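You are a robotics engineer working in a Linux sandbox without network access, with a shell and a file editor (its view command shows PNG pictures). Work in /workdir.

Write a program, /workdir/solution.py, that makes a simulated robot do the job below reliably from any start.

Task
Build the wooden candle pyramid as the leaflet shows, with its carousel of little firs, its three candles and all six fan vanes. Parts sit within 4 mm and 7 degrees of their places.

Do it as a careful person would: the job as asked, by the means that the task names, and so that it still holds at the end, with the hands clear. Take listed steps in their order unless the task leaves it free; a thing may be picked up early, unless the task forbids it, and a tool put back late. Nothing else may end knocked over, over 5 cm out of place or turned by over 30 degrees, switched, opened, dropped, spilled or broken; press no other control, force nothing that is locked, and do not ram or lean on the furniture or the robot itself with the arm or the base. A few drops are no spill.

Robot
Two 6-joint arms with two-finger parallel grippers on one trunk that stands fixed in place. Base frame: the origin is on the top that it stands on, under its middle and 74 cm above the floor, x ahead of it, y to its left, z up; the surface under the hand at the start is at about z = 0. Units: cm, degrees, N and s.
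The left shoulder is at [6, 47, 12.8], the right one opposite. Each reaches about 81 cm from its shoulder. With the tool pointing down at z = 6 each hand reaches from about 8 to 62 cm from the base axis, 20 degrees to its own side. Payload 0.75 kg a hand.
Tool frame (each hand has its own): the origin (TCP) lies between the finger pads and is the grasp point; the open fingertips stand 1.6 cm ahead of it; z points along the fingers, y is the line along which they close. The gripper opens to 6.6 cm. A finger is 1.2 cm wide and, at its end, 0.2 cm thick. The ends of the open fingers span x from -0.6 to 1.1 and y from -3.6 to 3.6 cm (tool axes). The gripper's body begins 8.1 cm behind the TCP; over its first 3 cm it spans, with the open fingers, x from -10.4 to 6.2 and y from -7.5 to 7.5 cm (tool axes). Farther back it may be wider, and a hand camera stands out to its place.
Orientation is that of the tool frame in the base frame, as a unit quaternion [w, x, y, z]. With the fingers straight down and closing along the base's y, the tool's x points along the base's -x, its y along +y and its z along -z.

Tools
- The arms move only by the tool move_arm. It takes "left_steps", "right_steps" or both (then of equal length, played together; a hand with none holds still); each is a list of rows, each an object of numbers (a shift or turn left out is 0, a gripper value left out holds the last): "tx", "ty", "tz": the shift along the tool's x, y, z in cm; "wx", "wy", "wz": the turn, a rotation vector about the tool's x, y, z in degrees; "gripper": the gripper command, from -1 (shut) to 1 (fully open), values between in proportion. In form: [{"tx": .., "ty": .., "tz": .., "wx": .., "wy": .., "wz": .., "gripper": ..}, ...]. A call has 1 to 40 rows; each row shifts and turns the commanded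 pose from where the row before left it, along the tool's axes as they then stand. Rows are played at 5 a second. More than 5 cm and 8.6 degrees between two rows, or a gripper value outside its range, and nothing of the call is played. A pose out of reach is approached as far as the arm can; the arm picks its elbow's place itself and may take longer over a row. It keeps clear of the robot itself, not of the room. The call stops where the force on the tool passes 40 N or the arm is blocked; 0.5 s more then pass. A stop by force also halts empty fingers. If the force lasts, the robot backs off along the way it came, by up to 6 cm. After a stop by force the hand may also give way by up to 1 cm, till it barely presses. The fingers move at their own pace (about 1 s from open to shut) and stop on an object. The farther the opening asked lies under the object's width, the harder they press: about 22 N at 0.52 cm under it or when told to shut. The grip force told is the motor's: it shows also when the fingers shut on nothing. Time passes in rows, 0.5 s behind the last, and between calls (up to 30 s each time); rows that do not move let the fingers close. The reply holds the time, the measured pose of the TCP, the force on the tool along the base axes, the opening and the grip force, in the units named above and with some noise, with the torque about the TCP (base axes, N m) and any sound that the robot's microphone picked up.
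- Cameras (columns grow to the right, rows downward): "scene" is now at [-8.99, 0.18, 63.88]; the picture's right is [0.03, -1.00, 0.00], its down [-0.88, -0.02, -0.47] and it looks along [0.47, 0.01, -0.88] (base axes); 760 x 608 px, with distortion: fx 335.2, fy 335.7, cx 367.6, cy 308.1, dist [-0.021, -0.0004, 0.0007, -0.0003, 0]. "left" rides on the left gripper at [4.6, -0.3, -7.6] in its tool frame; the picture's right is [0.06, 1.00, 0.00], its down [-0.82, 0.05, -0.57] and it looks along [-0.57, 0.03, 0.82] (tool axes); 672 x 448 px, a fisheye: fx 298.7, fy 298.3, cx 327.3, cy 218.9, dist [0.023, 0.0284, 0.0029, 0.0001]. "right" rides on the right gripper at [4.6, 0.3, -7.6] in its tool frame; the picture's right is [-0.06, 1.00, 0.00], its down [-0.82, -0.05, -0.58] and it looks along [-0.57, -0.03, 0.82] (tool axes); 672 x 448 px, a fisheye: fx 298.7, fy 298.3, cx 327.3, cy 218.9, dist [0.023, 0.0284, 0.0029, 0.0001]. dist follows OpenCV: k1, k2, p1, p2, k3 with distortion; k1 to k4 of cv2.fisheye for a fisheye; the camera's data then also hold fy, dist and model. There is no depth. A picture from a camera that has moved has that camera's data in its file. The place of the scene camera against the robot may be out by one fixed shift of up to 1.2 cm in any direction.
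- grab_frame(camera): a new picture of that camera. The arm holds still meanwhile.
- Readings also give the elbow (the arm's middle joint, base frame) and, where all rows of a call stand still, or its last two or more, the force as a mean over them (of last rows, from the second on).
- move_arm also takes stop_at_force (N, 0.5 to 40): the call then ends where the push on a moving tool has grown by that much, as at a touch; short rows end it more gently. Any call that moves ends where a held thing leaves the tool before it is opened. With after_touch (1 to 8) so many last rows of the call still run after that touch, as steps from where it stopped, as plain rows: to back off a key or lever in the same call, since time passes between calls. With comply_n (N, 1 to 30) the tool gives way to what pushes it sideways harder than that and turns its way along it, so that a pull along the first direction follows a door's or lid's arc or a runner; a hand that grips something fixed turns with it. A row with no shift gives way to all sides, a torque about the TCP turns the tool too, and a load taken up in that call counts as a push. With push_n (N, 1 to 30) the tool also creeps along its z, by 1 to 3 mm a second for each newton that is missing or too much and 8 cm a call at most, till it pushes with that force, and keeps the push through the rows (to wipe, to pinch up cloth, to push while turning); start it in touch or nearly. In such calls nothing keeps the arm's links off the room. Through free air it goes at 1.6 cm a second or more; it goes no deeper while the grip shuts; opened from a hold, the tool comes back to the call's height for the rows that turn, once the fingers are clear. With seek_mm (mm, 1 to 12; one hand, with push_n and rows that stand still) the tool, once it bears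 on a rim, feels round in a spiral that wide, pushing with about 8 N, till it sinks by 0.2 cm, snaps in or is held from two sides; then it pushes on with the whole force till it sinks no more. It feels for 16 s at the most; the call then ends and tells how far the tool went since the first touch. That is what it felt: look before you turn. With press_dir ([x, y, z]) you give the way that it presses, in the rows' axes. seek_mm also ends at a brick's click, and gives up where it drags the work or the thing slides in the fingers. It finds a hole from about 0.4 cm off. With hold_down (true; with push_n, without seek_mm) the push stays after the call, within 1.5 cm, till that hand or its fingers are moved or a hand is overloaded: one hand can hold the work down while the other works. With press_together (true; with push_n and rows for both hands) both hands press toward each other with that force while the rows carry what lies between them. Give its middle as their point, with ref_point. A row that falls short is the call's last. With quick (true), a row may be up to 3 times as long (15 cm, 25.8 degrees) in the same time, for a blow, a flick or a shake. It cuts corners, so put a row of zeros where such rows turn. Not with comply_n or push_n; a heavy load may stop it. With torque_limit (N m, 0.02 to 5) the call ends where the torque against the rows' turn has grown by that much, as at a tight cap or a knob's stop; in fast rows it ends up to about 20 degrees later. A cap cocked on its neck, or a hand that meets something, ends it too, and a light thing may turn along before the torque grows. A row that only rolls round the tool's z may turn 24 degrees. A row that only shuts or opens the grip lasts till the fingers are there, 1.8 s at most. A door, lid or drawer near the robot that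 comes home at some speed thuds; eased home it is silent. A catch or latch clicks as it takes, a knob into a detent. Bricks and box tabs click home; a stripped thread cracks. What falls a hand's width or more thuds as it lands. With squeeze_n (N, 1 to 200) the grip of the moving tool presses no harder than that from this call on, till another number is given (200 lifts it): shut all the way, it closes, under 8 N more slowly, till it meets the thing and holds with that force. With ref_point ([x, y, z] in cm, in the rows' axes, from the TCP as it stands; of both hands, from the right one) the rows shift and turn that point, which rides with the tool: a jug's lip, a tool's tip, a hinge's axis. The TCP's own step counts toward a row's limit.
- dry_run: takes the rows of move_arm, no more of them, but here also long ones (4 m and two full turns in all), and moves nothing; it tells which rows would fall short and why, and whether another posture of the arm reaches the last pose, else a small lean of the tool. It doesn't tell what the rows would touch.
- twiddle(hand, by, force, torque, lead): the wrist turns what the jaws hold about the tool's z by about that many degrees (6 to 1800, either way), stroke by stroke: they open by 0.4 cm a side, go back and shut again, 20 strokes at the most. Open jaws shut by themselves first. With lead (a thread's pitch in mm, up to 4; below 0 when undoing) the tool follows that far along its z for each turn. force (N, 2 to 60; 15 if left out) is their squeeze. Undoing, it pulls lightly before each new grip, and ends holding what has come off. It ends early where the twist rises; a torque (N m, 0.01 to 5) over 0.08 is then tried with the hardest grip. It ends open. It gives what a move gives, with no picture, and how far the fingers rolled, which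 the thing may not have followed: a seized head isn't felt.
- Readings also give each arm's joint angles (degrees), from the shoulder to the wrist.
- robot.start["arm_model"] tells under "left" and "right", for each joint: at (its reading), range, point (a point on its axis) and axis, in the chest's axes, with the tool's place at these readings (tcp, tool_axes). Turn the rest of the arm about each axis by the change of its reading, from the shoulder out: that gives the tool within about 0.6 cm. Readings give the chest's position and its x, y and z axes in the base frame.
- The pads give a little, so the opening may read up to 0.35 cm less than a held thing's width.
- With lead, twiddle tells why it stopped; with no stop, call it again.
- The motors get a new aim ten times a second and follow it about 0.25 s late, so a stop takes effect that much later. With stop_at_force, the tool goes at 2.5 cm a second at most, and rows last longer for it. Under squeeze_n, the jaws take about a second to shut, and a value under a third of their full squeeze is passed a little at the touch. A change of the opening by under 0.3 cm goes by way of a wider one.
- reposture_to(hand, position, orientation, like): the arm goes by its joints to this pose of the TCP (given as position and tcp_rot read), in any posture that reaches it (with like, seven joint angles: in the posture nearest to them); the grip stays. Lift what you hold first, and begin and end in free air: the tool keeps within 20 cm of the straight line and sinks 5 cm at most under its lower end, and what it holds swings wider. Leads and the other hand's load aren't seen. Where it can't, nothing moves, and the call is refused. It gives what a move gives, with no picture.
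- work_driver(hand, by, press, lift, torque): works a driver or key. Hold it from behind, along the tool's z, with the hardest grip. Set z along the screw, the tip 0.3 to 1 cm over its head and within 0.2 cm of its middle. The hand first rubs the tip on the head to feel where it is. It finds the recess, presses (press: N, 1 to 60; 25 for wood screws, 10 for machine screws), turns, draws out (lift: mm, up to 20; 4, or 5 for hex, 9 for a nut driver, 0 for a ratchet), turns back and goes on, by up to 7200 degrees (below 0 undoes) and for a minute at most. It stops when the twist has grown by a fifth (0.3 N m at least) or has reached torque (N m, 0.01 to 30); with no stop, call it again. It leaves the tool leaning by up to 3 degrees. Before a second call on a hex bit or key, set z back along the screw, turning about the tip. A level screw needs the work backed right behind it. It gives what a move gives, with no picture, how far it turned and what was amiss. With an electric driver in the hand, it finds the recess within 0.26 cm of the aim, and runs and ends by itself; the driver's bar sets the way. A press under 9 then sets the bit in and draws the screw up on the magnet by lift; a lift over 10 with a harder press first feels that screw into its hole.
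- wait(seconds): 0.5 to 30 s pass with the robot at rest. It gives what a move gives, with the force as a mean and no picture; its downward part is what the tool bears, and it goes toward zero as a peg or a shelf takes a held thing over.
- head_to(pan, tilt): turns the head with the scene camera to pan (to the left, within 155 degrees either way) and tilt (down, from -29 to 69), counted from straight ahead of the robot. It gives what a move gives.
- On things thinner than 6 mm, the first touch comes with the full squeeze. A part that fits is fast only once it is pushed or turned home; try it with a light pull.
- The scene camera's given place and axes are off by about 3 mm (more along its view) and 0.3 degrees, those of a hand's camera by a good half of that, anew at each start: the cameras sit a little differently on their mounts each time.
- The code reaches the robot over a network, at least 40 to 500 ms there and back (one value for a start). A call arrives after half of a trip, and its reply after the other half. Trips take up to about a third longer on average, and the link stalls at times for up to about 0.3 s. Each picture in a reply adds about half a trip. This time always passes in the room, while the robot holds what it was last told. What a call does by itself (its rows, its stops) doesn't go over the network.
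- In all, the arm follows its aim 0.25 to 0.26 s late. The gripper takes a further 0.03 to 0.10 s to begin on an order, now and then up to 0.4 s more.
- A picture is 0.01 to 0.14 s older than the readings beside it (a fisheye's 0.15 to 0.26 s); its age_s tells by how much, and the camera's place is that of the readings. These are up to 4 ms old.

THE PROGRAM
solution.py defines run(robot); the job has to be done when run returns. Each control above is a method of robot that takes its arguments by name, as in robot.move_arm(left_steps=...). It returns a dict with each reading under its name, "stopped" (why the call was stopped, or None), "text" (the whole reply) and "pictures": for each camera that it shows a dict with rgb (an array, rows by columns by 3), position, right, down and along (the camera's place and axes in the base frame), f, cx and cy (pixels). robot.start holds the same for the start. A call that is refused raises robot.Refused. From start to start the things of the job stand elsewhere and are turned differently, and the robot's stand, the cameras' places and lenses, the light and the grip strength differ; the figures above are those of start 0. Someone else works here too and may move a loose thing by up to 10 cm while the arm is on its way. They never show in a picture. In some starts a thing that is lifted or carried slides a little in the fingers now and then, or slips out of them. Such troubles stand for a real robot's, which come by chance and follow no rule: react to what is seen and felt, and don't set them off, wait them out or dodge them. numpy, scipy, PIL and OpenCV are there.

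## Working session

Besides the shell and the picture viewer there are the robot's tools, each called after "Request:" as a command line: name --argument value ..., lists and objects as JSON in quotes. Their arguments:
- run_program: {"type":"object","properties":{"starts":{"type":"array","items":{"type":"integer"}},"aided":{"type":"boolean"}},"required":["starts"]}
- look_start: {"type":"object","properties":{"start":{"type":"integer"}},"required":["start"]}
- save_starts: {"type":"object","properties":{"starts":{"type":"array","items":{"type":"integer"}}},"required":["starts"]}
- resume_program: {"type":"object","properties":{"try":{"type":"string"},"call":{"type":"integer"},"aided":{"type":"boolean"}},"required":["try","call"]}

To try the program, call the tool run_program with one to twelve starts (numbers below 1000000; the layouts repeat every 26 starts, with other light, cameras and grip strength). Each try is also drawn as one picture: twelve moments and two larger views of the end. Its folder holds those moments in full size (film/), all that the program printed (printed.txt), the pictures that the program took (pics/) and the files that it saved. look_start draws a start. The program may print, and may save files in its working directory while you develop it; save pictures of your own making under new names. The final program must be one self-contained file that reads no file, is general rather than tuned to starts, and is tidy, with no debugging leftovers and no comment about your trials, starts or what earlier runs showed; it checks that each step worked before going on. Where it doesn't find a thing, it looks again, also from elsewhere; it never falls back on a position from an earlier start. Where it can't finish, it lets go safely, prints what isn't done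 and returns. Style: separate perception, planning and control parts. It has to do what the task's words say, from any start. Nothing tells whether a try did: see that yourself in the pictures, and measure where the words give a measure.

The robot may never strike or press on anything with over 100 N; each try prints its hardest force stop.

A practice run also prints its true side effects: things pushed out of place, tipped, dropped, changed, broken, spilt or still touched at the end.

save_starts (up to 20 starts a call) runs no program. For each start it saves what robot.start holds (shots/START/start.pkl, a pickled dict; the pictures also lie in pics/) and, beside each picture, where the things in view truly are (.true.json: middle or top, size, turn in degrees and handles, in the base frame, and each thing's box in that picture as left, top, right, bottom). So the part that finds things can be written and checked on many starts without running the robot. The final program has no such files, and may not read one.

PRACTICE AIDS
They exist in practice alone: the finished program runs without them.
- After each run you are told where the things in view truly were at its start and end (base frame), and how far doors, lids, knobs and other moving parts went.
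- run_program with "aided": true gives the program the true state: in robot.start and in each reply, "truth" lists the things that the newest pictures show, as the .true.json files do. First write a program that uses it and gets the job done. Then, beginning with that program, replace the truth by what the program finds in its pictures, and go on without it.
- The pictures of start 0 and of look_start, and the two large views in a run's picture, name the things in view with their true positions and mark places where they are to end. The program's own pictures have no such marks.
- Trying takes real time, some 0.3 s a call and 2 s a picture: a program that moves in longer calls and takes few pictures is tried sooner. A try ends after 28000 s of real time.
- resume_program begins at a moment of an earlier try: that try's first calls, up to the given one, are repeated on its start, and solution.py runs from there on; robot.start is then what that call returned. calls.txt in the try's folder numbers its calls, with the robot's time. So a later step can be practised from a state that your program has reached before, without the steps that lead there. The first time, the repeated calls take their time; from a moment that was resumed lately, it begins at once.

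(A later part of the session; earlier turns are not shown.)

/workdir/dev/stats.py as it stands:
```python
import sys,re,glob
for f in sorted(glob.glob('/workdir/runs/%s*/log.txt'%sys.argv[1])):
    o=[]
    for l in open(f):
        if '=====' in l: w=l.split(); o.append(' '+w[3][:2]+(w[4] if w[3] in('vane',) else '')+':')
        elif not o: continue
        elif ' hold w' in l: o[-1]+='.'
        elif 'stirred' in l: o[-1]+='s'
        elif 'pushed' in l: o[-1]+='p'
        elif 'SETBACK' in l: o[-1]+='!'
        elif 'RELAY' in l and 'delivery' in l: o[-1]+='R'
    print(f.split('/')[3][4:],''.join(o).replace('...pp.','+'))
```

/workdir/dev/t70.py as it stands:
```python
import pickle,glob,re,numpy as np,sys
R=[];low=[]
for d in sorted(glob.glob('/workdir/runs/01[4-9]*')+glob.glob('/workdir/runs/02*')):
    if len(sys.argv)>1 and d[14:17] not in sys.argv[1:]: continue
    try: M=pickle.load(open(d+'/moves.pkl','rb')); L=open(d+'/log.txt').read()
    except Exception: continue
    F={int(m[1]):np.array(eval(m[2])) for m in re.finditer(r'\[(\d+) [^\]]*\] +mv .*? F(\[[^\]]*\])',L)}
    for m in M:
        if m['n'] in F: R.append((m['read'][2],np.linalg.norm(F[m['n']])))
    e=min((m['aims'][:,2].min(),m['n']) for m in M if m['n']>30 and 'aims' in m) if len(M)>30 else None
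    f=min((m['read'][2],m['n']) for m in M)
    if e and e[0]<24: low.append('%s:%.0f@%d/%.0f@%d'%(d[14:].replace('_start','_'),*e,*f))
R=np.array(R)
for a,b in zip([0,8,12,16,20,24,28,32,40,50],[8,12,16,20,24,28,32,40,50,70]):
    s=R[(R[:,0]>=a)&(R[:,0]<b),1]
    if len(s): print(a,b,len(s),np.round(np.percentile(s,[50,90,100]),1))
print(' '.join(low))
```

Request:
run_program --starts '[302,332,354,325,326,336,338,330,319,320,321,324]' --aided true

```text
start 302: the program ran to its end; ended at 1114 s after 497 calls; force stops 0; side effects: none; picture: runs/023_start302/film.png
truly, at the start (base frame, cm): pyramid base middle [33.8, 5.5, 1.8], turned -90.0 degrees; spindle middle [45.4, -9.1, 9.4], turned -90.0 degrees; carousel disc middle [15.6, -18.1, 1.4], turned -92.0 degrees; three-armed yoke middle [43.3, -22.9, 1.4], turned -68.0 degrees; fan hub middle [50.4, 7.5, 2.4], turned 98.0 degrees; little fir middle [18.7, 5.6, 2.7], turned -66.0 degrees; pillar middle [29.4, -8.9, 7.4], turned -90.0 degrees; pyramid candle middle [39.4, 22.5, 3.9], turned -84.0 degrees; little fir middle [16.0, 11.5, 2.7], turned 138.0 degrees; pillar middle [34.7, -8.9, 7.4], turned -90.0 degrees; pyramid candle middle [44.6, 23.0, 3.9], turned -84.0 degrees; little fir middle [29.3, 16.3, 2.0], turned -116.0 degrees; pillar middle [40.0, -9.0, 7.4], turned -90.0 degrees; pyramid candle middle [49.9, 23.5, 3.9], turned -84.0 degrees; fan vane middle [24.5, 35.4, 2.6], turned 90.0 degrees; fan vane middle [29.8, 35.4, 2.6], turned 90.0 degrees
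truly, at the end (base frame, cm): pyramid base middle [33.8, 5.5, 1.8], turned -90.0 degrees; spindle middle [33.9, 5.5, 9.2], turned -161.0 degrees; carousel disc middle [33.8, 5.5, 4.8], turned 149.0 degrees; three-armed yoke middle [35.5, 5.5, 12.9], turned -90.0 degrees; fan hub middle [33.9, 5.5, 18.4], turned 91.0 degrees; little fir middle [35.3, 2.7, 6.6], turned -58.0 degrees; pillar middle [30.6, 11.2, 6.8], turned -102.0 degrees; pyramid candle middle [38.0, -1.7, 5.3], turned -100.0 degrees; little fir middle [30.7, 5.6, 6.6], turned -107.0 degrees; pillar middle [40.5, 5.5, 6.8], turned -179.0 degrees; pyramid candle middle [38.0, 12.6, 5.3], turned -170.0 degrees; little fir middle [35.5, 8.2, 6.6], turned -178.0 degrees; pillar middle [30.5, -0.2, 6.8], turned -92.0 degrees; pyramid candle middle [25.5, 5.5, 5.3], turned -40.0 degrees; fan vane middle [28.2, 2.1, 18.5], turned -149.0 degrees; fan vane middle [39.7, 2.3, 18.4], turned -29.0 degrees
The pyramid is built.
calls 497 t 1113.9

start 332: the program ran to its end; ended at 1043 s after 489 calls; force stops 0; side effects: none; picture: runs/023_start332/film.png
truly, at the start (base frame, cm): pyramid base middle [40.4, 6.1, 1.8], turned -176.0 degrees; spindle middle [41.4, -10.6, 9.4], turned -90.0 degrees; carousel disc middle [18.1, -21.9, 1.4], turned -12.0 degrees; three-armed yoke middle [46.1, -25.7, 1.4], turned 90.0 degrees; fan hub middle [32.8, -23.3, 2.4], turned 116.0 degrees; little fir middle [16.3, 4.6, 2.7], turned 17.0 degrees; pillar middle [25.4, -10.5, 7.4], turned -90.0 degrees; pyramid candle middle [40.5, 21.5, 3.9], turned -90.0 degrees; little fir middle [43.3, 44.8, 2.7], turned -93.0 degrees; pillar middle [30.7, -10.5, 7.4], turned -90.0 degrees; pyramid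 candle middle [45.8, 21.5, 3.9], turned -90.0 degrees; little fir middle [19.3, 43.2, 2.7], turned -147.0 degrees; pillar middle [36.0, -10.5, 7.4], turned -90.0 degrees; pyramid candle middle [51.1, 21.5, 3.9], turned -90.0 degrees; fan vane middle [11.1, 18.6, 0.7], turned 108.0 degrees; fan vane middle [12.2, 32.1, 0.7], turned 136.0 degrees
truly, at the end (base frame, cm): pyramid base middle [40.5, 6.1, 1.8], turned -176.0 degrees; spindle middle [40.5, 6.1, 9.2], turned -157.0 degrees; carousel disc middle [40.5, 6.1, 4.8], turned 47.0 degrees; three-armed yoke middle [39.0, 6.9, 12.9], turned 64.0 degrees; fan hub middle [40.5, 6.2, 18.4], turned -150.0 degrees; little fir middle [42.8, 4.0, 6.6], turned 1.0 degrees; pillar middle [41.0, -0.4, 6.8], turned -77.0 degrees; pyramid candle middle [48.0, 2.5, 5.3], turned 44.0 degrees; little fir middle [41.2, 9.2, 6.6], turned -42.0 degrees; pillar middle [46.0, 9.8, 6.8], turned -176.0 degrees; pyramid candle middle [39.9, 14.4, 5.3], turned -166.0 degrees; little fir middle [37.5, 5.2, 6.6], turned 78.0 degrees; pillar middle [34.6, 9.1, 6.8], turned 163.0 degrees; pyramid candle middle [33.7, 1.5, 5.3], turned -96.0 degrees; fan vane middle [40.4, 12.8, 18.3], turned 90.0 degrees; fan vane middle [46.2, 2.9, 18.4], turned -30.0 degrees
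The pyramid is built.
calls 489 t 1042.8

start 354: the program ran to its end; ended at 957 s after 505 calls; force stops 0; side effects: none; picture: runs/023_start354/film.png
truly, at the start (base frame, cm): pyramid base middle [33.8, 5.5, 1.8], turned -90.0 degrees; spindle middle [45.4, -9.1, 9.4], turned -90.0 degrees; carousel disc middle [15.6, -18.1, 1.4], turned -92.0 degrees; three-armed yoke middle [43.3, -22.9, 1.4], turned -68.0 degrees; fan hub middle [50.4, 7.5, 2.4], turned 98.0 degrees; little fir middle [18.7, 5.6, 2.7], turned -66.0 degrees; pillar middle [29.4, -8.9, 7.4], turned -90.0 degrees; pyramid candle middle [39.4, 22.5, 3.9], turned -84.0 degrees; little fir middle [16.0, 11.5, 2.7], turned 138.0 degrees; pillar middle [34.7, -8.9, 7.4], turned -90.0 degrees; pyramid candle middle [44.6, 23.0, 3.9], turned -84.0 degrees; little fir middle [29.3, 16.3, 2.0], turned -116.0 degrees; pillar middle [40.0, -9.0, 7.4], turned -90.0 degrees; pyramid candle middle [49.9, 23.5, 3.9], turned -84.0 degrees; fan vane middle [24.5, 35.4, 2.6], turned 90.0 degrees; fan vane middle [29.8, 35.4, 2.6], turned 90.0 degrees
truly, at the end (base frame, cm): pyramid base middle [33.8, 5.5, 1.8], turned -90.0 degrees; spindle middle [33.8, 5.5, 9.2], turned -151.0 degrees; carousel disc middle [33.8, 5.5, 4.8], turned 147.0 degrees; three-armed yoke middle [35.4, 5.5, 12.9], turned -90.0 degrees; fan hub middle [33.8, 5.5, 18.4], turned 91.0 degrees; little fir middle [30.7, 5.7, 6.6], turned -95.0 degrees; pillar middle [30.6, 11.2, 6.8], turned -100.0 degrees; pyramid candle middle [25.6, 5.5, 5.3], turned -81.0 degrees; little fir middle [35.6, 8.1, 6.6], turned -134.0 degrees; pillar middle [40.4, 5.5, 6.8], turned -179.0 degrees; pyramid candle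 middle [38.0, 12.6, 5.3], turned 160.0 degrees; little fir middle [35.3, 2.6, 6.6], turned 11.0 degrees; pillar middle [30.5, -0.2, 6.8], turned -80.0 degrees; pyramid candle middle [38.0, -1.7, 5.3], turned -9.0 degrees; fan vane middle [33.7, 12.2, 18.4], turned 91.0 degrees; fan vane middle [33.8, -1.1, 18.4], turned -89.0 degrees
The pyramid is built.
calls 505 t 956.7

start 325: the program ran to its end; ended at 1072 s after 478 calls; force stops 0; side effects: none; picture: runs/023_start325/film.png
truly, at the start (base frame, cm): pyramid base middle [32.4, 3.7, 1.8], turned -90.0 degrees; spindle middle [49.0, -12.6, 9.4], turned -98.0 degrees; carousel disc middle [20.5, -18.8, 1.4], turned 159.0 degrees; three-armed yoke middle [40.8, -23.8, 1.4], turned -1.0 degrees; fan hub middle [53.0, -20.5, 2.4], turned 15.0 degrees; little fir middle [16.4, -2.8, 2.7], turned 21.0 degrees; pillar middle [33.1, -10.1, 7.4], turned -98.0 degrees; pyramid candle middle [39.9, 21.9, 3.9], turned -91.0 degrees; little fir middle [50.6, -4.5, 2.7], turned 78.0 degrees; pillar middle [38.4, -10.9, 7.4], turned -98.0 degrees; pyramid candle middle [45.2, 21.9, 3.9], turned -91.0 degrees; little fir middle [45.5, 17.4, 2.7], turned 2.0 degrees; pillar middle [43.6, -11.7, 7.4], turned -98.0 degrees; pyramid candle middle [50.5, 21.8, 3.9], turned -91.0 degrees; fan vane middle [5.5, 29.3, 0.7], turned 126.0 degrees; fan vane middle [27.7, 35.5, 0.7], turned 159.0 degrees
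truly, at the end (base frame, cm): pyramid base middle [32.4, 3.7, 1.8], turned -90.0 degrees; spindle middle [32.4, 3.7, 9.2], turned -165.0 degrees; carousel disc middle [32.5, 3.7, 4.8], turned 22.0 degrees; three-armed yoke middle [34.2, 3.7, 12.9], turned -90.0 degrees; fan hub middle [32.4, 3.7, 18.4], turned 31.0 degrees; little fir middle [33.6, 0.7, 6.6], turned 9.0 degrees; pillar middle [29.2, 9.4, 6.8], turned -91.0 degrees; pyramid candle middle [36.6, -3.6, 5.3], turned -111.0 degrees; little fir middle [29.3, 4.1, 6.6], turned 92.0 degrees; pillar middle [29.1, -2.0, 6.8], turned -80.0 degrees; pyramid candle middle [36.7, 10.8, 5.3], turned 140.0 degrees; little fir middle [34.4, 6.2, 6.6], turned -166.0 degrees; pyramid candle middle [24.2, 3.7, 5.3], turned -10.0 degrees; fan vane middle [38.2, 7.1, 18.3], turned 31.0 degrees; fan vane middle [26.7, 0.4, 18.4], turned -149.0 degrees; fan vane middle [32.3, 10.4, 18.4], turned 91.0 degrees
The pyramid is built.
calls 478 t 1072.1

start 326: the program ran to its end; ended at 999 s after 521 calls; force stops 0; side effects: none; picture: runs/023_start326/film.png
truly, at the start (base frame, cm): pyramid base middle [34.8, 6.3, 1.8], turned -92.0 degrees; spindle middle [42.8, -12.7, 9.4], turned -100.0 degrees; carousel disc middle [10.2, -9.6, 1.4], turned 13.0 degrees; three-armed yoke middle [40.9, -24.9, 1.4], turned -93.0 degrees; fan hub middle [49.6, -12.9, 2.4], turned -92.0 degrees; little fir middle [18.1, 30.1, 2.7], turned 89.0 degrees; pillar middle [27.0, -9.9, 7.4], turned -100.0 degrees; pyramid candle middle [40.4, 21.5, 3.9], turned -90.0 degrees; little fir middle [27.0, 14.0, 1.0], turned -44.0 degrees; pillar middle [32.2, -10.8, 7.4], turned -100.0 degrees; pyramid candle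 middle [45.7, 21.5, 3.9], turned -90.0 degrees; little fir middle [43.2, 44.9, 2.7], turned -11.0 degrees; pillar middle [37.4, -11.6, 7.4], turned -100.0 degrees; pyramid candle middle [51.0, 21.5, 3.9], turned -90.0 degrees; fan vane middle [30.5, 42.0, 0.7], turned 48.0 degrees; fan vane middle [11.2, 19.7, 0.7], turned -97.0 degrees
truly, at the end (base frame, cm): pyramid base middle [34.9, 6.2, 1.8], turned -92.0 degrees; spindle middle [34.9, 6.2, 9.2], turned -154.0 degrees; carousel disc middle [34.9, 6.2, 4.8], turned 37.0 degrees; three-armed yoke middle [34.1, 7.7, 12.9], turned 28.0 degrees; fan hub middle [34.9, 6.2, 18.4], turned -30.0 degrees; little fir middle [31.8, 5.8, 6.6], turned 31.0 degrees; pillar middle [41.5, 6.0, 6.8], turned -152.0 degrees; pyramid candle middle [39.3, 13.2, 5.3], turned 159.0 degrees; little fir middle [36.8, 3.6, 6.6], turned -57.0 degrees; pillar middle [31.8, 12.0, 6.8], turned -71.0 degrees; pyramid candle middle [38.8, -1.2, 5.3], turned -2.0 degrees; little fir middle [36.1, 9.1, 6.6], turned 30.0 degrees; pillar middle [31.4, 0.6, 6.8], turned -172.0 degrees; pyramid candle middle [26.6, 6.4, 5.3], turned -102.0 degrees; fan vane middle [40.6, 9.5, 18.4], turned 30.0 degrees; fan vane middle [40.6, 2.9, 18.4], turned -30.0 degrees
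Setback: stopped in row 9 (left hand): the held thing left the tool; the commanded pose is now the measured one
Setback: stopped in row 14 (left hand): the held thing left the tool; the commanded pose is now the measured one
The pyramid is built.
calls 521 t 998.6

start 336: the program ran to its end; ended at 989 s after 500 calls; force stops 0; side effects: none; picture: runs/023_start336/film.png
truly, at the start (base frame, cm): pyramid base middle [33.6, 9.5, 1.8], turned -90.0 degrees; spindle middle [38.2, -3.9, 9.4], turned -84.0 degrees; carousel disc middle [16.1, -19.3, 1.4], turned -144.0 degrees; three-armed yoke middle [33.8, -16.7, 1.4], turned 173.0 degrees; fan hub middle [49.7, -2.6, 2.4], turned -92.0 degrees; little fir middle [11.4, 21.9, 0.9], turned -97.0 degrees; pillar middle [22.2, -5.3, 7.4], turned -84.0 degrees; pyramid candle middle [40.1, 27.2, 3.9], turned -89.0 degrees; little fir middle [48.0, 8.0, 2.7], turned -7.0 degrees; pillar middle [27.5, -4.8, 7.4], turned -84.0 degrees; pyramid candle middle [45.4, 27.3, 3.9], turned -89.0 degrees; little fir middle [18.8, 21.7, 1.0], turned -32.0 degrees; pillar middle [32.7, -4.3, 7.4], turned -84.0 degrees; pyramid candle middle [50.7, 27.4, 3.9], turned -89.0 degrees; fan vane middle [24.5, 40.4, 2.6], turned 90.0 degrees; fan vane middle [7.9, 26.9, 1.2], turned 73.0 degrees
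truly, at the end (base frame, cm): pyramid base middle [33.6, 9.5, 1.8], turned -90.0 degrees; spindle middle [33.6, 9.5, 9.2], turned -140.0 degrees; carousel disc middle [33.6, 9.5, 4.8], turned -91.0 degrees; three-armed yoke middle [32.9, 8.1, 12.9], turned 150.0 degrees; fan hub middle [33.6, 9.5, 18.4], turned -90.0 degrees; little fir middle [30.5, 9.6, 6.6], turned 141.0 degrees; pillar middle [30.3, 15.3, 6.8], turned -82.0 degrees; pyramid candle middle [37.8, 2.3, 5.3], turned -110.0 degrees; little fir middle [35.1, 6.8, 6.6], turned 22.0 degrees; pillar middle [30.4, 3.8, 6.8], turned -84.0 degrees; pyramid candle middle [25.4, 9.5, 5.3], turned 31.0 degrees; little fir middle [35.3, 12.2, 6.6], turned -55.0 degrees; pillar middle [40.3, 9.6, 6.8], turned -170.0 degrees; pyramid candle middle [37.8, 16.7, 5.3], turned 150.0 degrees; fan vane middle [39.3, 12.8, 18.4], turned 30.0 degrees; fan vane middle [27.8, 12.8, 18.4], turned 150.0 degrees
The pyramid is built.
calls 500 t 989.4

start 338: the program ran to its end; ended at 1030 s after 510 calls; force stops 0; side effects: none; picture: runs/023_start338/film.png
truly, at the start (base frame, cm): pyramid base middle [33.8, 5.5, 1.8], turned -90.0 degrees; spindle middle [40.2, -8.5, 9.4], turned -92.0 degrees; carousel disc middle [21.5, -26.5, 1.4], turned 58.0 degrees; three-armed yoke middle [54.8, -25.0, 1.4], turned 1.0 degrees; fan hub middle [35.4, -16.6, 2.4], turned -5.0 degrees; little fir middle [18.6, 20.8, 2.7], turned -80.0 degrees; pillar middle [24.1, -7.9, 7.4], turned -92.0 degrees; pyramid candle middle [40.4, 21.5, 3.9], turned -90.0 degrees; little fir middle [47.9, 17.3, 2.7], turned 69.0 degrees; pillar middle [29.4, -8.1, 7.4], turned -92.0 degrees; pyramid candle middle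 [45.7, 21.5, 3.9], turned -90.0 degrees; little fir middle [47.6, 0.9, 2.7], turned -24.0 degrees; pillar middle [34.7, -8.2, 7.4], turned -92.0 degrees; pyramid candle middle [51.0, 21.5, 3.9], turned -90.0 degrees; fan vane middle [22.5, 41.3, 0.7], turned -32.0 degrees; fan vane middle [13.6, -8.6, 0.7], turned -103.0 degrees
truly, at the end (base frame, cm): pyramid base middle [33.8, 5.5, 1.8], turned -90.0 degrees; spindle middle [33.8, 5.5, 9.2], turned -164.0 degrees; carousel disc middle [33.8, 5.5, 4.8], turned -83.0 degrees; three-armed yoke middle [33.0, 7.0, 12.9], turned 30.0 degrees; fan hub middle [33.8, 5.6, 18.4], turned -29.0 degrees; little fir middle [30.7, 5.1, 6.6], turned -123.0 degrees; pillar middle [40.5, 5.5, 6.8], turned -150.0 degrees; pyramid candle middle [25.6, 5.5, 5.3], turned -110.0 degrees; little fir middle [35.1, 8.5, 6.6], turned -68.0 degrees; pillar middle [30.5, 11.3, 6.8], turned -71.0 degrees; pyramid candle middle [38.0, 12.7, 5.3], turned -170.0 degrees; little fir middle [35.7, 3.0, 6.6], turned 41.0 degrees; pillar middle [30.5, -0.2, 6.8], turned -72.0 degrees; pyramid candle middle [38.0, -1.7, 5.3], turned -31.0 degrees; fan vane middle [28.0, 8.8, 18.4], turned 151.0 degrees; fan vane middle [39.6, 2.4, 18.4], turned -29.0 degrees
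The pyramid is built.
calls 510 t 1029.9

start 330: the program ran to its end; ended at 1089 s after 504 calls; force stops 0; side effects: none; picture: runs/023_start330/film.png
truly, at the start (base frame, cm): pyramid base middle [31.0, 5.2, 1.8], turned 88.0 degrees; spindle middle [44.8, -13.1, 9.4], turned -93.0 degrees; carousel disc middle [19.8, -23.8, 1.4], turned 110.0 degrees; three-armed yoke middle [47.8, -24.8, 1.4], turned 87.0 degrees; fan hub middle [48.4, 0.3, 2.4], turned 161.0 degrees; little fir middle [19.6, 20.3, 2.7], turned -70.0 degrees; pillar middle [28.7, -12.1, 7.4], turned -93.0 degrees; pyramid candle middle [40.4, 21.5, 3.9], turned -90.0 degrees; little fir middle [19.8, 30.5, 2.7], turned 3.0 degrees; pillar middle [34.0, -12.4, 7.4], turned -93.0 degrees; pyramid candle middle [45.7, 21.5, 3.9], turned -90.0 degrees; little fir middle [26.1, 25.6, 2.3], turned 52.0 degrees; pillar middle [39.3, -12.7, 7.4], turned -93.0 degrees; pyramid candle middle [51.0, 21.5, 3.9], turned -90.0 degrees; fan vane middle [11.2, 29.4, 0.7], turned -134.0 degrees; fan vane middle [29.8, 35.4, 2.6], turned 90.0 degrees
truly, at the end (base frame, cm): pyramid base middle [31.0, 5.2, 1.8], turned 88.0 degrees; carousel disc middle [31.0, 5.2, 4.8], turned 145.0 degrees; three-armed yoke middle [29.4, 5.3, 12.9], turned 88.0 degrees; fan hub middle [31.0, 5.2, 18.4], turned 150.0 degrees; little fir middle [32.4, 2.3, 6.6], turned -27.0 degrees; pillar middle [34.6, 10.8, 6.8], turned -131.0 degrees; pyramid candle middle [27.1, 12.5, 5.3], turned -141.0 degrees; little fir middle [32.9, 7.8, 6.6], turned -139.0 degrees; pillar middle [34.1, -0.6, 6.8], turned -21.0 degrees; little fir middle [27.9, 5.5, 6.6], turned 10.0 degrees; pillar middle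 [24.5, 5.4, 6.8], turned -175.0 degrees; pyramid candle middle [26.7, -1.9, 5.3], turned 16.0 degrees; fan vane middle [31.0, -1.4, 18.4], turned -90.0 degrees; fan vane middle [31.0, 11.8, 18.4], turned 90.0 degrees; fan vane middle [36.7, 8.5, 18.4], turned 30.0 degrees; fan vane middle [25.3, 1.9, 18.4], turned -150.0 degrees
The pyramid is built.
calls 504 t 1088.7

start 319: the program ran to its end; ended at 974 s after 493 calls; force stops 0; side effects: none; picture: runs/023_start319/film.png
truly, at the start (base frame, cm): pyramid base middle [28.8, 10.5, 1.8], turned -90.0 degrees; spindle middle [28.9, -5.0, 9.4], turned -94.0 degrees; carousel disc middle [17.3, -15.5, 1.4], turned -84.0 degrees; three-armed yoke middle [34.4, -19.5, 1.4], turned -95.0 degrees; fan hub middle [44.4, 0.7, 2.4], turned -179.0 degrees; little fir middle [13.5, 21.4, 2.7], turned -54.0 degrees; pillar middle [12.9, -3.8, 7.4], turned -94.0 degrees; pyramid candle middle [35.5, 26.5, 3.9], turned -90.0 degrees; little fir middle [30.6, 30.6, 2.3], turned 122.0 degrees; pillar middle [18.2, -4.2, 7.4], turned -94.0 degrees; pyramid candle middle [40.8, 26.5, 3.9], turned -90.0 degrees; little fir middle [10.8, 28.8, 2.7], turned -72.0 degrees; pillar middle [23.5, -4.5, 7.4], turned -94.0 degrees; pyramid candle middle [46.1, 26.5, 3.9], turned -90.0 degrees; fan vane middle [19.8, 40.7, 2.6], turned 94.0 degrees; fan vane middle [2.0, 29.8, 0.7], turned 132.0 degrees
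truly, at the end (base frame, cm): pyramid base middle [28.8, 10.5, 1.8], turned -90.0 degrees; spindle middle [28.9, 10.5, 9.2], turned -129.0 degrees; carousel disc middle [28.8, 10.5, 4.8], turned 154.0 degrees; three-armed yoke middle [28.0, 9.1, 12.9], turned 150.0 degrees; fan hub middle [28.9, 10.4, 18.4], turned 151.0 degrees; pillar middle [25.6, 16.2, 6.8], turned -120.0 degrees; pyramid candle middle [33.0, 17.6, 5.3], turned 160.0 degrees; little fir middle [25.7, 10.3, 6.6], turned 26.0 degrees; pillar middle [35.5, 10.5, 6.8], turned -150.0 degrees; pyramid candle middle [33.0, 3.3, 5.3], turned 180.0 degrees; little fir middle [30.2, 13.3, 6.6], turned 100.0 degrees; pillar middle [25.5, 4.8, 6.8], turned -120.0 degrees; pyramid candle middle [20.6, 10.5, 5.3], turned -90.0 degrees; fan vane middle [34.6, 13.8, 18.4], turned 31.0 degrees; fan vane middle [23.1, 13.7, 18.4], turned 151.0 degrees; fan vane middle [23.1, 7.1, 18.4], turned -149.0 degrees
The pyramid is built.
calls 493 t 973.6

start 320: the program ran to its end; ended at 1165 s after 532 calls; force stops 0; side effects: none; picture: runs/023_start320/film.png
truly, at the start (base frame, cm): pyramid base middle [36.1, 4.0, 1.8], turned -86.0 degrees; spindle middle [42.2, -10.9, 9.4], turned -88.0 degrees; carousel disc middle [13.3, -22.2, 1.4], turned -91.0 degrees; three-armed yoke middle [38.0, -24.8, 1.4], turned -78.0 degrees; fan hub middle [49.1, -11.1, 2.4], turned -99.0 degrees; little fir middle [16.2, -8.8, 2.7], turned 132.0 degrees; pillar middle [26.2, -11.3, 7.4], turned -88.0 degrees; pyramid candle middle [41.1, 19.8, 3.9], turned -98.0 degrees; little fir middle [27.8, 15.0, 0.9], turned 157.0 degrees; pillar middle [31.5, -11.1, 7.4], turned -88.0 degrees; pyramid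 candle middle [46.4, 19.1, 3.9], turned -98.0 degrees; little fir middle [14.8, 18.4, 2.7], turned 148.0 degrees; pillar middle [36.8, -11.0, 7.4], turned -88.0 degrees; pyramid candle middle [51.7, 18.3, 3.9], turned -98.0 degrees; fan vane middle [12.3, 0.2, 0.7], turned 175.0 degrees; fan vane middle [29.2, 34.3, 0.7], turned 172.0 degrees
truly, at the end (base frame, cm): pyramid base middle [36.1, 4.0, 1.8], turned -86.0 degrees; spindle middle [36.1, 4.0, 9.2], turned -146.0 degrees; carousel disc middle [36.1, 4.0, 4.8], turned 143.0 degrees; three-armed yoke middle [35.3, 5.3, 12.9], turned 34.0 degrees; fan hub middle [36.1, 4.0, 18.4], turned -29.0 degrees; little fir middle [37.4, 1.1, 6.6], turned -133.0 degrees; pillar middle [32.5, 9.4, 6.8], turned -137.0 degrees; pyramid candle middle [40.7, -2.9, 5.3], turned -176.0 degrees; little fir middle [38.1, 6.5, 6.6], turned 161.0 degrees; pillar middle [42.8, 4.4, 6.8], turned -155.0 degrees; pyramid candle middle [39.9, 11.4, 5.3], turned 146.0 degrees; little fir middle [33.0, 4.3, 6.6], turned 102.0 degrees; pillar middle [33.2, -1.9, 6.8], turned -155.0 degrees; pyramid candle middle [27.9, 3.4, 5.3], turned -35.0 degrees; fan vane middle [30.4, 0.6, 18.4], turned -149.0 degrees; fan vane middle [41.8, 7.4, 18.4], turned 31.0 degrees
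The pyramid is built.
calls 532 t 1164.6

start 321: the program ran to its end; ended at 963 s after 519 calls; force stops 0; side effects: none; picture: runs/023_start321/film.png
truly, at the start (base frame, cm): pyramid base middle [32.3, 4.1, 1.8], turned -92.0 degrees; spindle middle [49.0, -10.2, 9.4], turned -86.0 degrees; carousel disc middle [26.7, -23.6, 1.4], turned 152.0 degrees; three-armed yoke middle [41.7, -26.3, 1.4], turned 91.0 degrees; fan hub middle [48.6, 3.7, 2.4], turned 82.0 degrees; little fir middle [15.4, 22.3, 0.9], turned -131.0 degrees; pillar middle [33.0, -11.3, 7.4], turned -86.0 degrees; pyramid candle middle [38.5, 21.2, 3.9], turned -90.0 degrees; little fir middle [15.3, 24.5, 2.7], turned -10.0 degrees; pillar middle [38.3, -10.9, 7.4], turned -86.0 degrees; pyramid candle middle [43.8, 21.2, 3.9], turned -90.0 degrees; little fir middle [15.3, 13.5, 2.7], turned 105.0 degrees; pillar middle [43.6, -10.5, 7.4], turned -86.0 degrees; pyramid candle middle [49.1, 21.2, 3.9], turned -90.0 degrees; fan vane middle [24.5, 35.4, 2.6], turned 90.0 degrees; fan vane middle [29.8, 35.4, 2.6], turned 90.0 degrees
truly, at the end (base frame, cm): pyramid base middle [32.4, 4.2, 1.8], turned -92.0 degrees; spindle middle [32.3, 4.3, 9.2], turned -107.0 degrees; carousel disc middle [32.4, 4.2, 4.8], turned 33.0 degrees; three-armed yoke middle [31.6, 5.7, 12.9], turned 28.0 degrees; fan hub middle [32.2, 4.4, 18.4], turned 90.0 degrees; little fir middle [29.2, 4.1, 6.6], turned 155.0 degrees; pillar middle [29.3, 10.1, 6.8], turned -135.0 degrees; pyramid candle middle [24.1, 4.5, 5.3], turned -91.0 degrees; little fir middle [33.8, 7.0, 6.6], turned -10.0 degrees; pillar middle [28.8, -1.4, 6.8], turned -61.0 degrees; pyramid candle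 middle [36.9, 11.2, 5.3], turned -157.0 degrees; little fir middle [34.1, 1.6, 6.6], turned -175.0 degrees; pyramid candle middle [36.2, -3.2, 5.3], turned -52.0 degrees; fan vane middle [26.4, 1.2, 18.4], turned -150.0 degrees; fan vane middle [32.2, 11.1, 18.3], turned 90.0 degrees; fan vane middle [37.9, 7.8, 18.4], turned 30.0 degrees
The pyramid is built.
calls 519 t 962.8

start 324: the program ran to its end; ended at 1100 s after 519 calls; force stops 0; side effects: none; picture: runs/023_start324/film.png
truly, at the start (base frame, cm): pyramid base middle [37.6, 5.0, 1.8], turned -102.0 degrees; spindle middle [31.7, -10.7, 9.4], turned -88.0 degrees; carousel disc middle [26.0, -25.7, 1.4], turned 69.0 degrees; three-armed yoke middle [44.4, -24.5, 1.4], turned 7.0 degrees; fan hub middle [48.5, -11.5, 2.4], turned -77.0 degrees; little fir middle [16.5, 11.6, 2.7], turned 21.0 degrees; pillar middle [15.7, -11.0, 7.4], turned -88.0 degrees; pyramid candle middle [40.5, 21.5, 3.9], turned -90.0 degrees; little fir middle [45.7, 44.5, 2.7], turned 30.0 degrees; pillar middle [21.0, -10.8, 7.4], turned -88.0 degrees; pyramid candle middle [45.8, 21.5, 3.9], turned -90.0 degrees; little fir middle [18.2, 16.5, 2.7], turned -106.0 degrees; pillar middle [26.3, -10.7, 7.4], turned -88.0 degrees; pyramid candle middle [51.1, 21.5, 3.9], turned -90.0 degrees; fan vane middle [11.2, 33.5, 0.7], turned 65.0 degrees; fan vane middle [27.4, 33.4, 2.6], turned 92.0 degrees
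truly, at the end (base frame, cm): pyramid base middle [37.7, 5.0, 1.8], turned -102.0 degrees; spindle middle [37.6, 5.0, 9.2], turned -154.0 degrees; carousel disc middle [37.7, 5.0, 4.8], turned 31.0 degrees; three-armed yoke middle [37.2, 6.6, 12.9], turned 18.0 degrees; fan hub middle [37.7, 5.1, 18.4], turned -29.0 degrees; little fir middle [34.5, 5.0, 6.6], turned -42.0 degrees; pillar middle [33.2, 0.1, 6.8], turned -40.0 degrees; pyramid candle middle [43.3, 11.1, 5.3], turned 165.0 degrees; little fir middle [39.2, 7.8, 6.6], turned -135.0 degrees; pillar middle [35.7, 11.3, 6.8], turned -30.0 degrees; pyramid candle middle [40.2, -2.9, 5.3], turned 149.0 degrees; little fir middle [39.3, 2.3, 6.6], turned -89.0 degrees; pillar middle [44.1, 3.6, 6.8], turned -83.0 degrees; pyramid candle middle [29.6, 6.7, 5.3], turned -113.0 degrees; fan vane middle [32.0, 1.7, 18.4], turned -149.0 degrees; fan vane middle [31.9, 8.3, 18.4], turned 151.0 degrees
The pyramid is built.
calls 519 t 1100.1
```

```bash
cd /workdir; ls; ls dev src; cat dev/build.sh; wc -l src/*
```

```text
dev
pics
runs
shots
solution.py
src
start0
dev:
build.sh
carry.sh
dbg.py
dl.sh
e.py
e2.py
ed.py
ends.py
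ex1.py
ex2.py
ex3.py
ex4.py
ex_lib.py
final_0725.py
layouts
lg.sh
load.py
mock.py
old_job.py
pparts.py
pshapes.py
src_bak_0550
src_bak_0800
stats.py
t1.py
t10.py
t11.py
t12.py
t13.py
t14.py
t15.py
t16.py
t17.py
t18.py
t19.py
t2.py
t20.py
t21.py
t22.py
t23.py
t24.py
t25.py
t26.py
t27.py
t28.py
t29.py
t3.py
t30.py
t31.py
t32.py
t4.py
t40.py
t41.py
t42.py
t43.py
t44.py
t45.py
t46.py
t47.py
t4b.py
t5.py
t50.py
t51.py
t52.py
t53.py
t54.py
t55.py
t6.py
t60.py
t61.py
t62.py
t63.py
t64.py
t65.py
t7.py
t70.py
t71.py
t8.py
t9.py
tail.py
util.py
x_cap.py
x_d1.py
x_d2.py
x_drop.py
x_dry.py
x_l.py
x_vane.py

src:
00_head.py
10_geometry.py
12_kinematics.py
15_paint.py
20_shape.py
25_parts.py
30_view.py
35_search.py
40_world.py
50_plan.py
60_arm.py
70_steps.py
80_job.py
#!/bin/bash
# usage: build.sh final | dev [checkpoint] [extra.py]
cd /workdir
python3 - "$@" <<'P'
import sys,glob
a=sys.argv[1:]+['']*3
s='\n\n\n'.join(open(f).read().strip('\n') for f in sorted(glob.glob('src/*.py')))+'\n'
if a[0]!='final':
    s+='\nRESUME = %r\n'%(a[1] and '/workdir/'+a[1])+(open(a[2]).read() if a[2] else '')+open('dev/tail.py').read()
compile(s,'s','exec'); open('solution.py','w').write(s); print(len(s.split('\n')),'lines')
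P
    12 src/00_head.py
   125 src/10_geometry.py
    87 src/12_kinematics.py
    46 src/15_paint.py
   152 src/20_shape.py
   243 src/25_parts.py
   240 src/30_view.py
   334 src/35_search.py
   318 src/40_world.py
   559 src/50_plan.py
   158 src/60_arm.py
   254 src/70_steps.py
   145 src/80_job.py
  2673 total
```

```bash
cd /workdir/dev; python3 stats.py 023 2>&1 | tail -40; python3 t70.py 023 2>&1 | tail -30
```

```text
start302  sp:+ di:..pp. fi:+ fi:+ fi:+ pi:+ pi:..pp. pi:+ yo:..p..pp. ca:+ ca:..pp. ca:..pp. hu:+ va1:..pp. va2:..pp. va3:..pp. va4:..pp. va5:+ va6:+p.
start319  sp:..pp. di:..pp. fi:+ fi:+ fi:+ pi:..pp. pi:+ pi:+ yo:...p..pp. ca:..pp. ca:+ ca:+ hu:+ va1:+ va2:..pp. va3:..pp. va4:..pp. va5:..pp. va6:+
start320  sp:..pp. di:..pp. fi:+ fi:+ fi:..pp. pi:+ pi:+ pi:+ yo:..p..pp. ca:+ ca:..pp. ca:+ hu:+ va1:..pp. va2:+ va3:..pp. va4:+ va5:..pp. va6:.R. va6:.R. va6:+
start321  sp:+ di:..pp. fi:+ fi:+ fi:+ pi:+ pi:..pp. pi:..pp. yo:..p..pp. ca:..pp. ca:..pp. ca:..pp. hu:+ va1:+ va2:..pp. va3:+ va4:..pp. va5:.+ va6:+
start324  sp:..pp. di:..pp. fi:+ fi:+ fi:..pp. pi:+ pi:+ pi:..pp. yo:..p..pp. ca:+ ca:+ ca:..pp. hu:..pp. va1:...spp. va2:..pp. va3:..pp. va4:..pp. va5:..pp. va6:.R. va6:..pp.
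start325  sp:+ di:..pp. fi:+ fi:+ fi:+ pi:+ pi:+ pi:..pp. yo:...p..pp. ca:+ ca:..pp. ca:..pp. hu:..pp. va1:..pp. va2:..pp. va3:..pp. va4:+ va5:..pp. va6:..pp.
start326  sp:..pp. di:.! di:.! di:...spp. fi:+ fi:..pp. fi:+ pi:+ pi:..pp. pi:+ yo:...p..pp. ca:+ ca:+ ca:..pp. hu:..pp. va1:+ va2:..pp. va3:..pp. va4:..pp. va5:..pp. va6:+
start330  sp:..pp. di:..pp. fi:+ fi:..pp. fi:+ pi:..spp. pi:+ pi:+ yo:...p..pp. ca:..pp. ca:..pp. ca:+ hu:+ va1:..spp. va2:+p. va3:+ va4:+ va5:..pp. va6:+
start332  sp:+ di:..pp. fi:..pp. fi:..pp. fi:..pp. pi:+ pi:..pp. pi:+ yo:..p..pp. ca:+ ca:..pp. ca:..pp. hu:..pp. va1:..pp. va2:+ va3:..pp. va4:..pp. va5:+ va6:..pp.
start336  sp:+ di:..pp. fi:..pp. fi:+ fi:+ pi:+ pi:..pp. pi:+ yo:..p..pp. ca:+ ca:+ ca:..pp. hu:+ va1:..pp. va2:..pp. va3:..pp. va4:+ va5:+ va6:.R. va6:+
start338  sp:+ di:..pp. fi:+ fi:+ fi:+ pi:..pp. pi:+ pi:+ yo:..p..pp. ca:+ ca:+ ca:..pp. hu:..pp. va1:+ va2:..pp. va3:+ va4:...sp...sp..pp. va5:+ va6:+
start354  sp:..pp. di:..pp. fi:+ fi:+ fi:..pp. pi:+ pi:+ pi:..pp. yo:..p..pp. ca:..pp. ca:+ ca:..pp. hu:+ va1:..pp. va2:..pp. va3:+ va4:..pp. va5:..pp. va6:.R. va6:..pp.
16 20 3 [10.7 11.2 11.3]
20 24 8 [11.2 12.7 14.4]
24 28 30 [ 9.6 13.3 13.7]
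28 32 68 [10.4 12.9 14. ]
32 40 252 [ 9.9 12.1 13.9]
40 50 571 [ 8.5 10.9 12.5]
50 70 795 [ 3.8  8.9 12.6]
023_302:23@463/28@308 023_320:21@457/21@457 023_321:23@335/28@320 023_324:23@411/22@315 023_325:20@450/21@450 023_326:23@385/29@22 023_330:23@413/25@402 023_332:20@461/19@461 023_336:24@306/31@11 023_338:23@488/29@303 023_354:20@497/19@497
```

```bash
cd /workdir/dev; cat lg.sh; ls ../runs | tail -15; sed -n 1,80p ../runs/023_start326/printed.txt | cut -c1-220
```

```text
#!/bin/bash
# compact log: lg.sh run from to [grep]
sed -E "s/\| (left|right) joints allow a turn about the tool's z of: \[[^]]*\]//; s/array\(//g; s/\]\)/]/g; s/ +/ /g; s/\[ /[/g; s/ \]/]/g; s/ ,/,/g; s/g\[\] //; s/ cpu[0-9.]*//; s/([^0-9])0\./\1./g; s/, / /g" /workdir/runs/$1/log.txt | awk -v a=${2:-0} -v b=${3:-99999} '{n=substr($1,2)+0; if (n>=a && n<=b) print}' | grep -E "${4:-.}"
mock_19
mock_2
mock_20
mock_21
mock_22
mock_23
mock_24
mock_25
mock_3
mock_4
mock_5
mock_6
mock_7
mock_8
mock_9
Setback: stopped in row 9 (left hand): the held thing left the tool; the commanded pose is now the measured one
Setback: stopped in row 14 (left hand): the held thing left the tool; the commanded pose is now the measured one
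The pyramid is built.
calls 521 t 998.6
```

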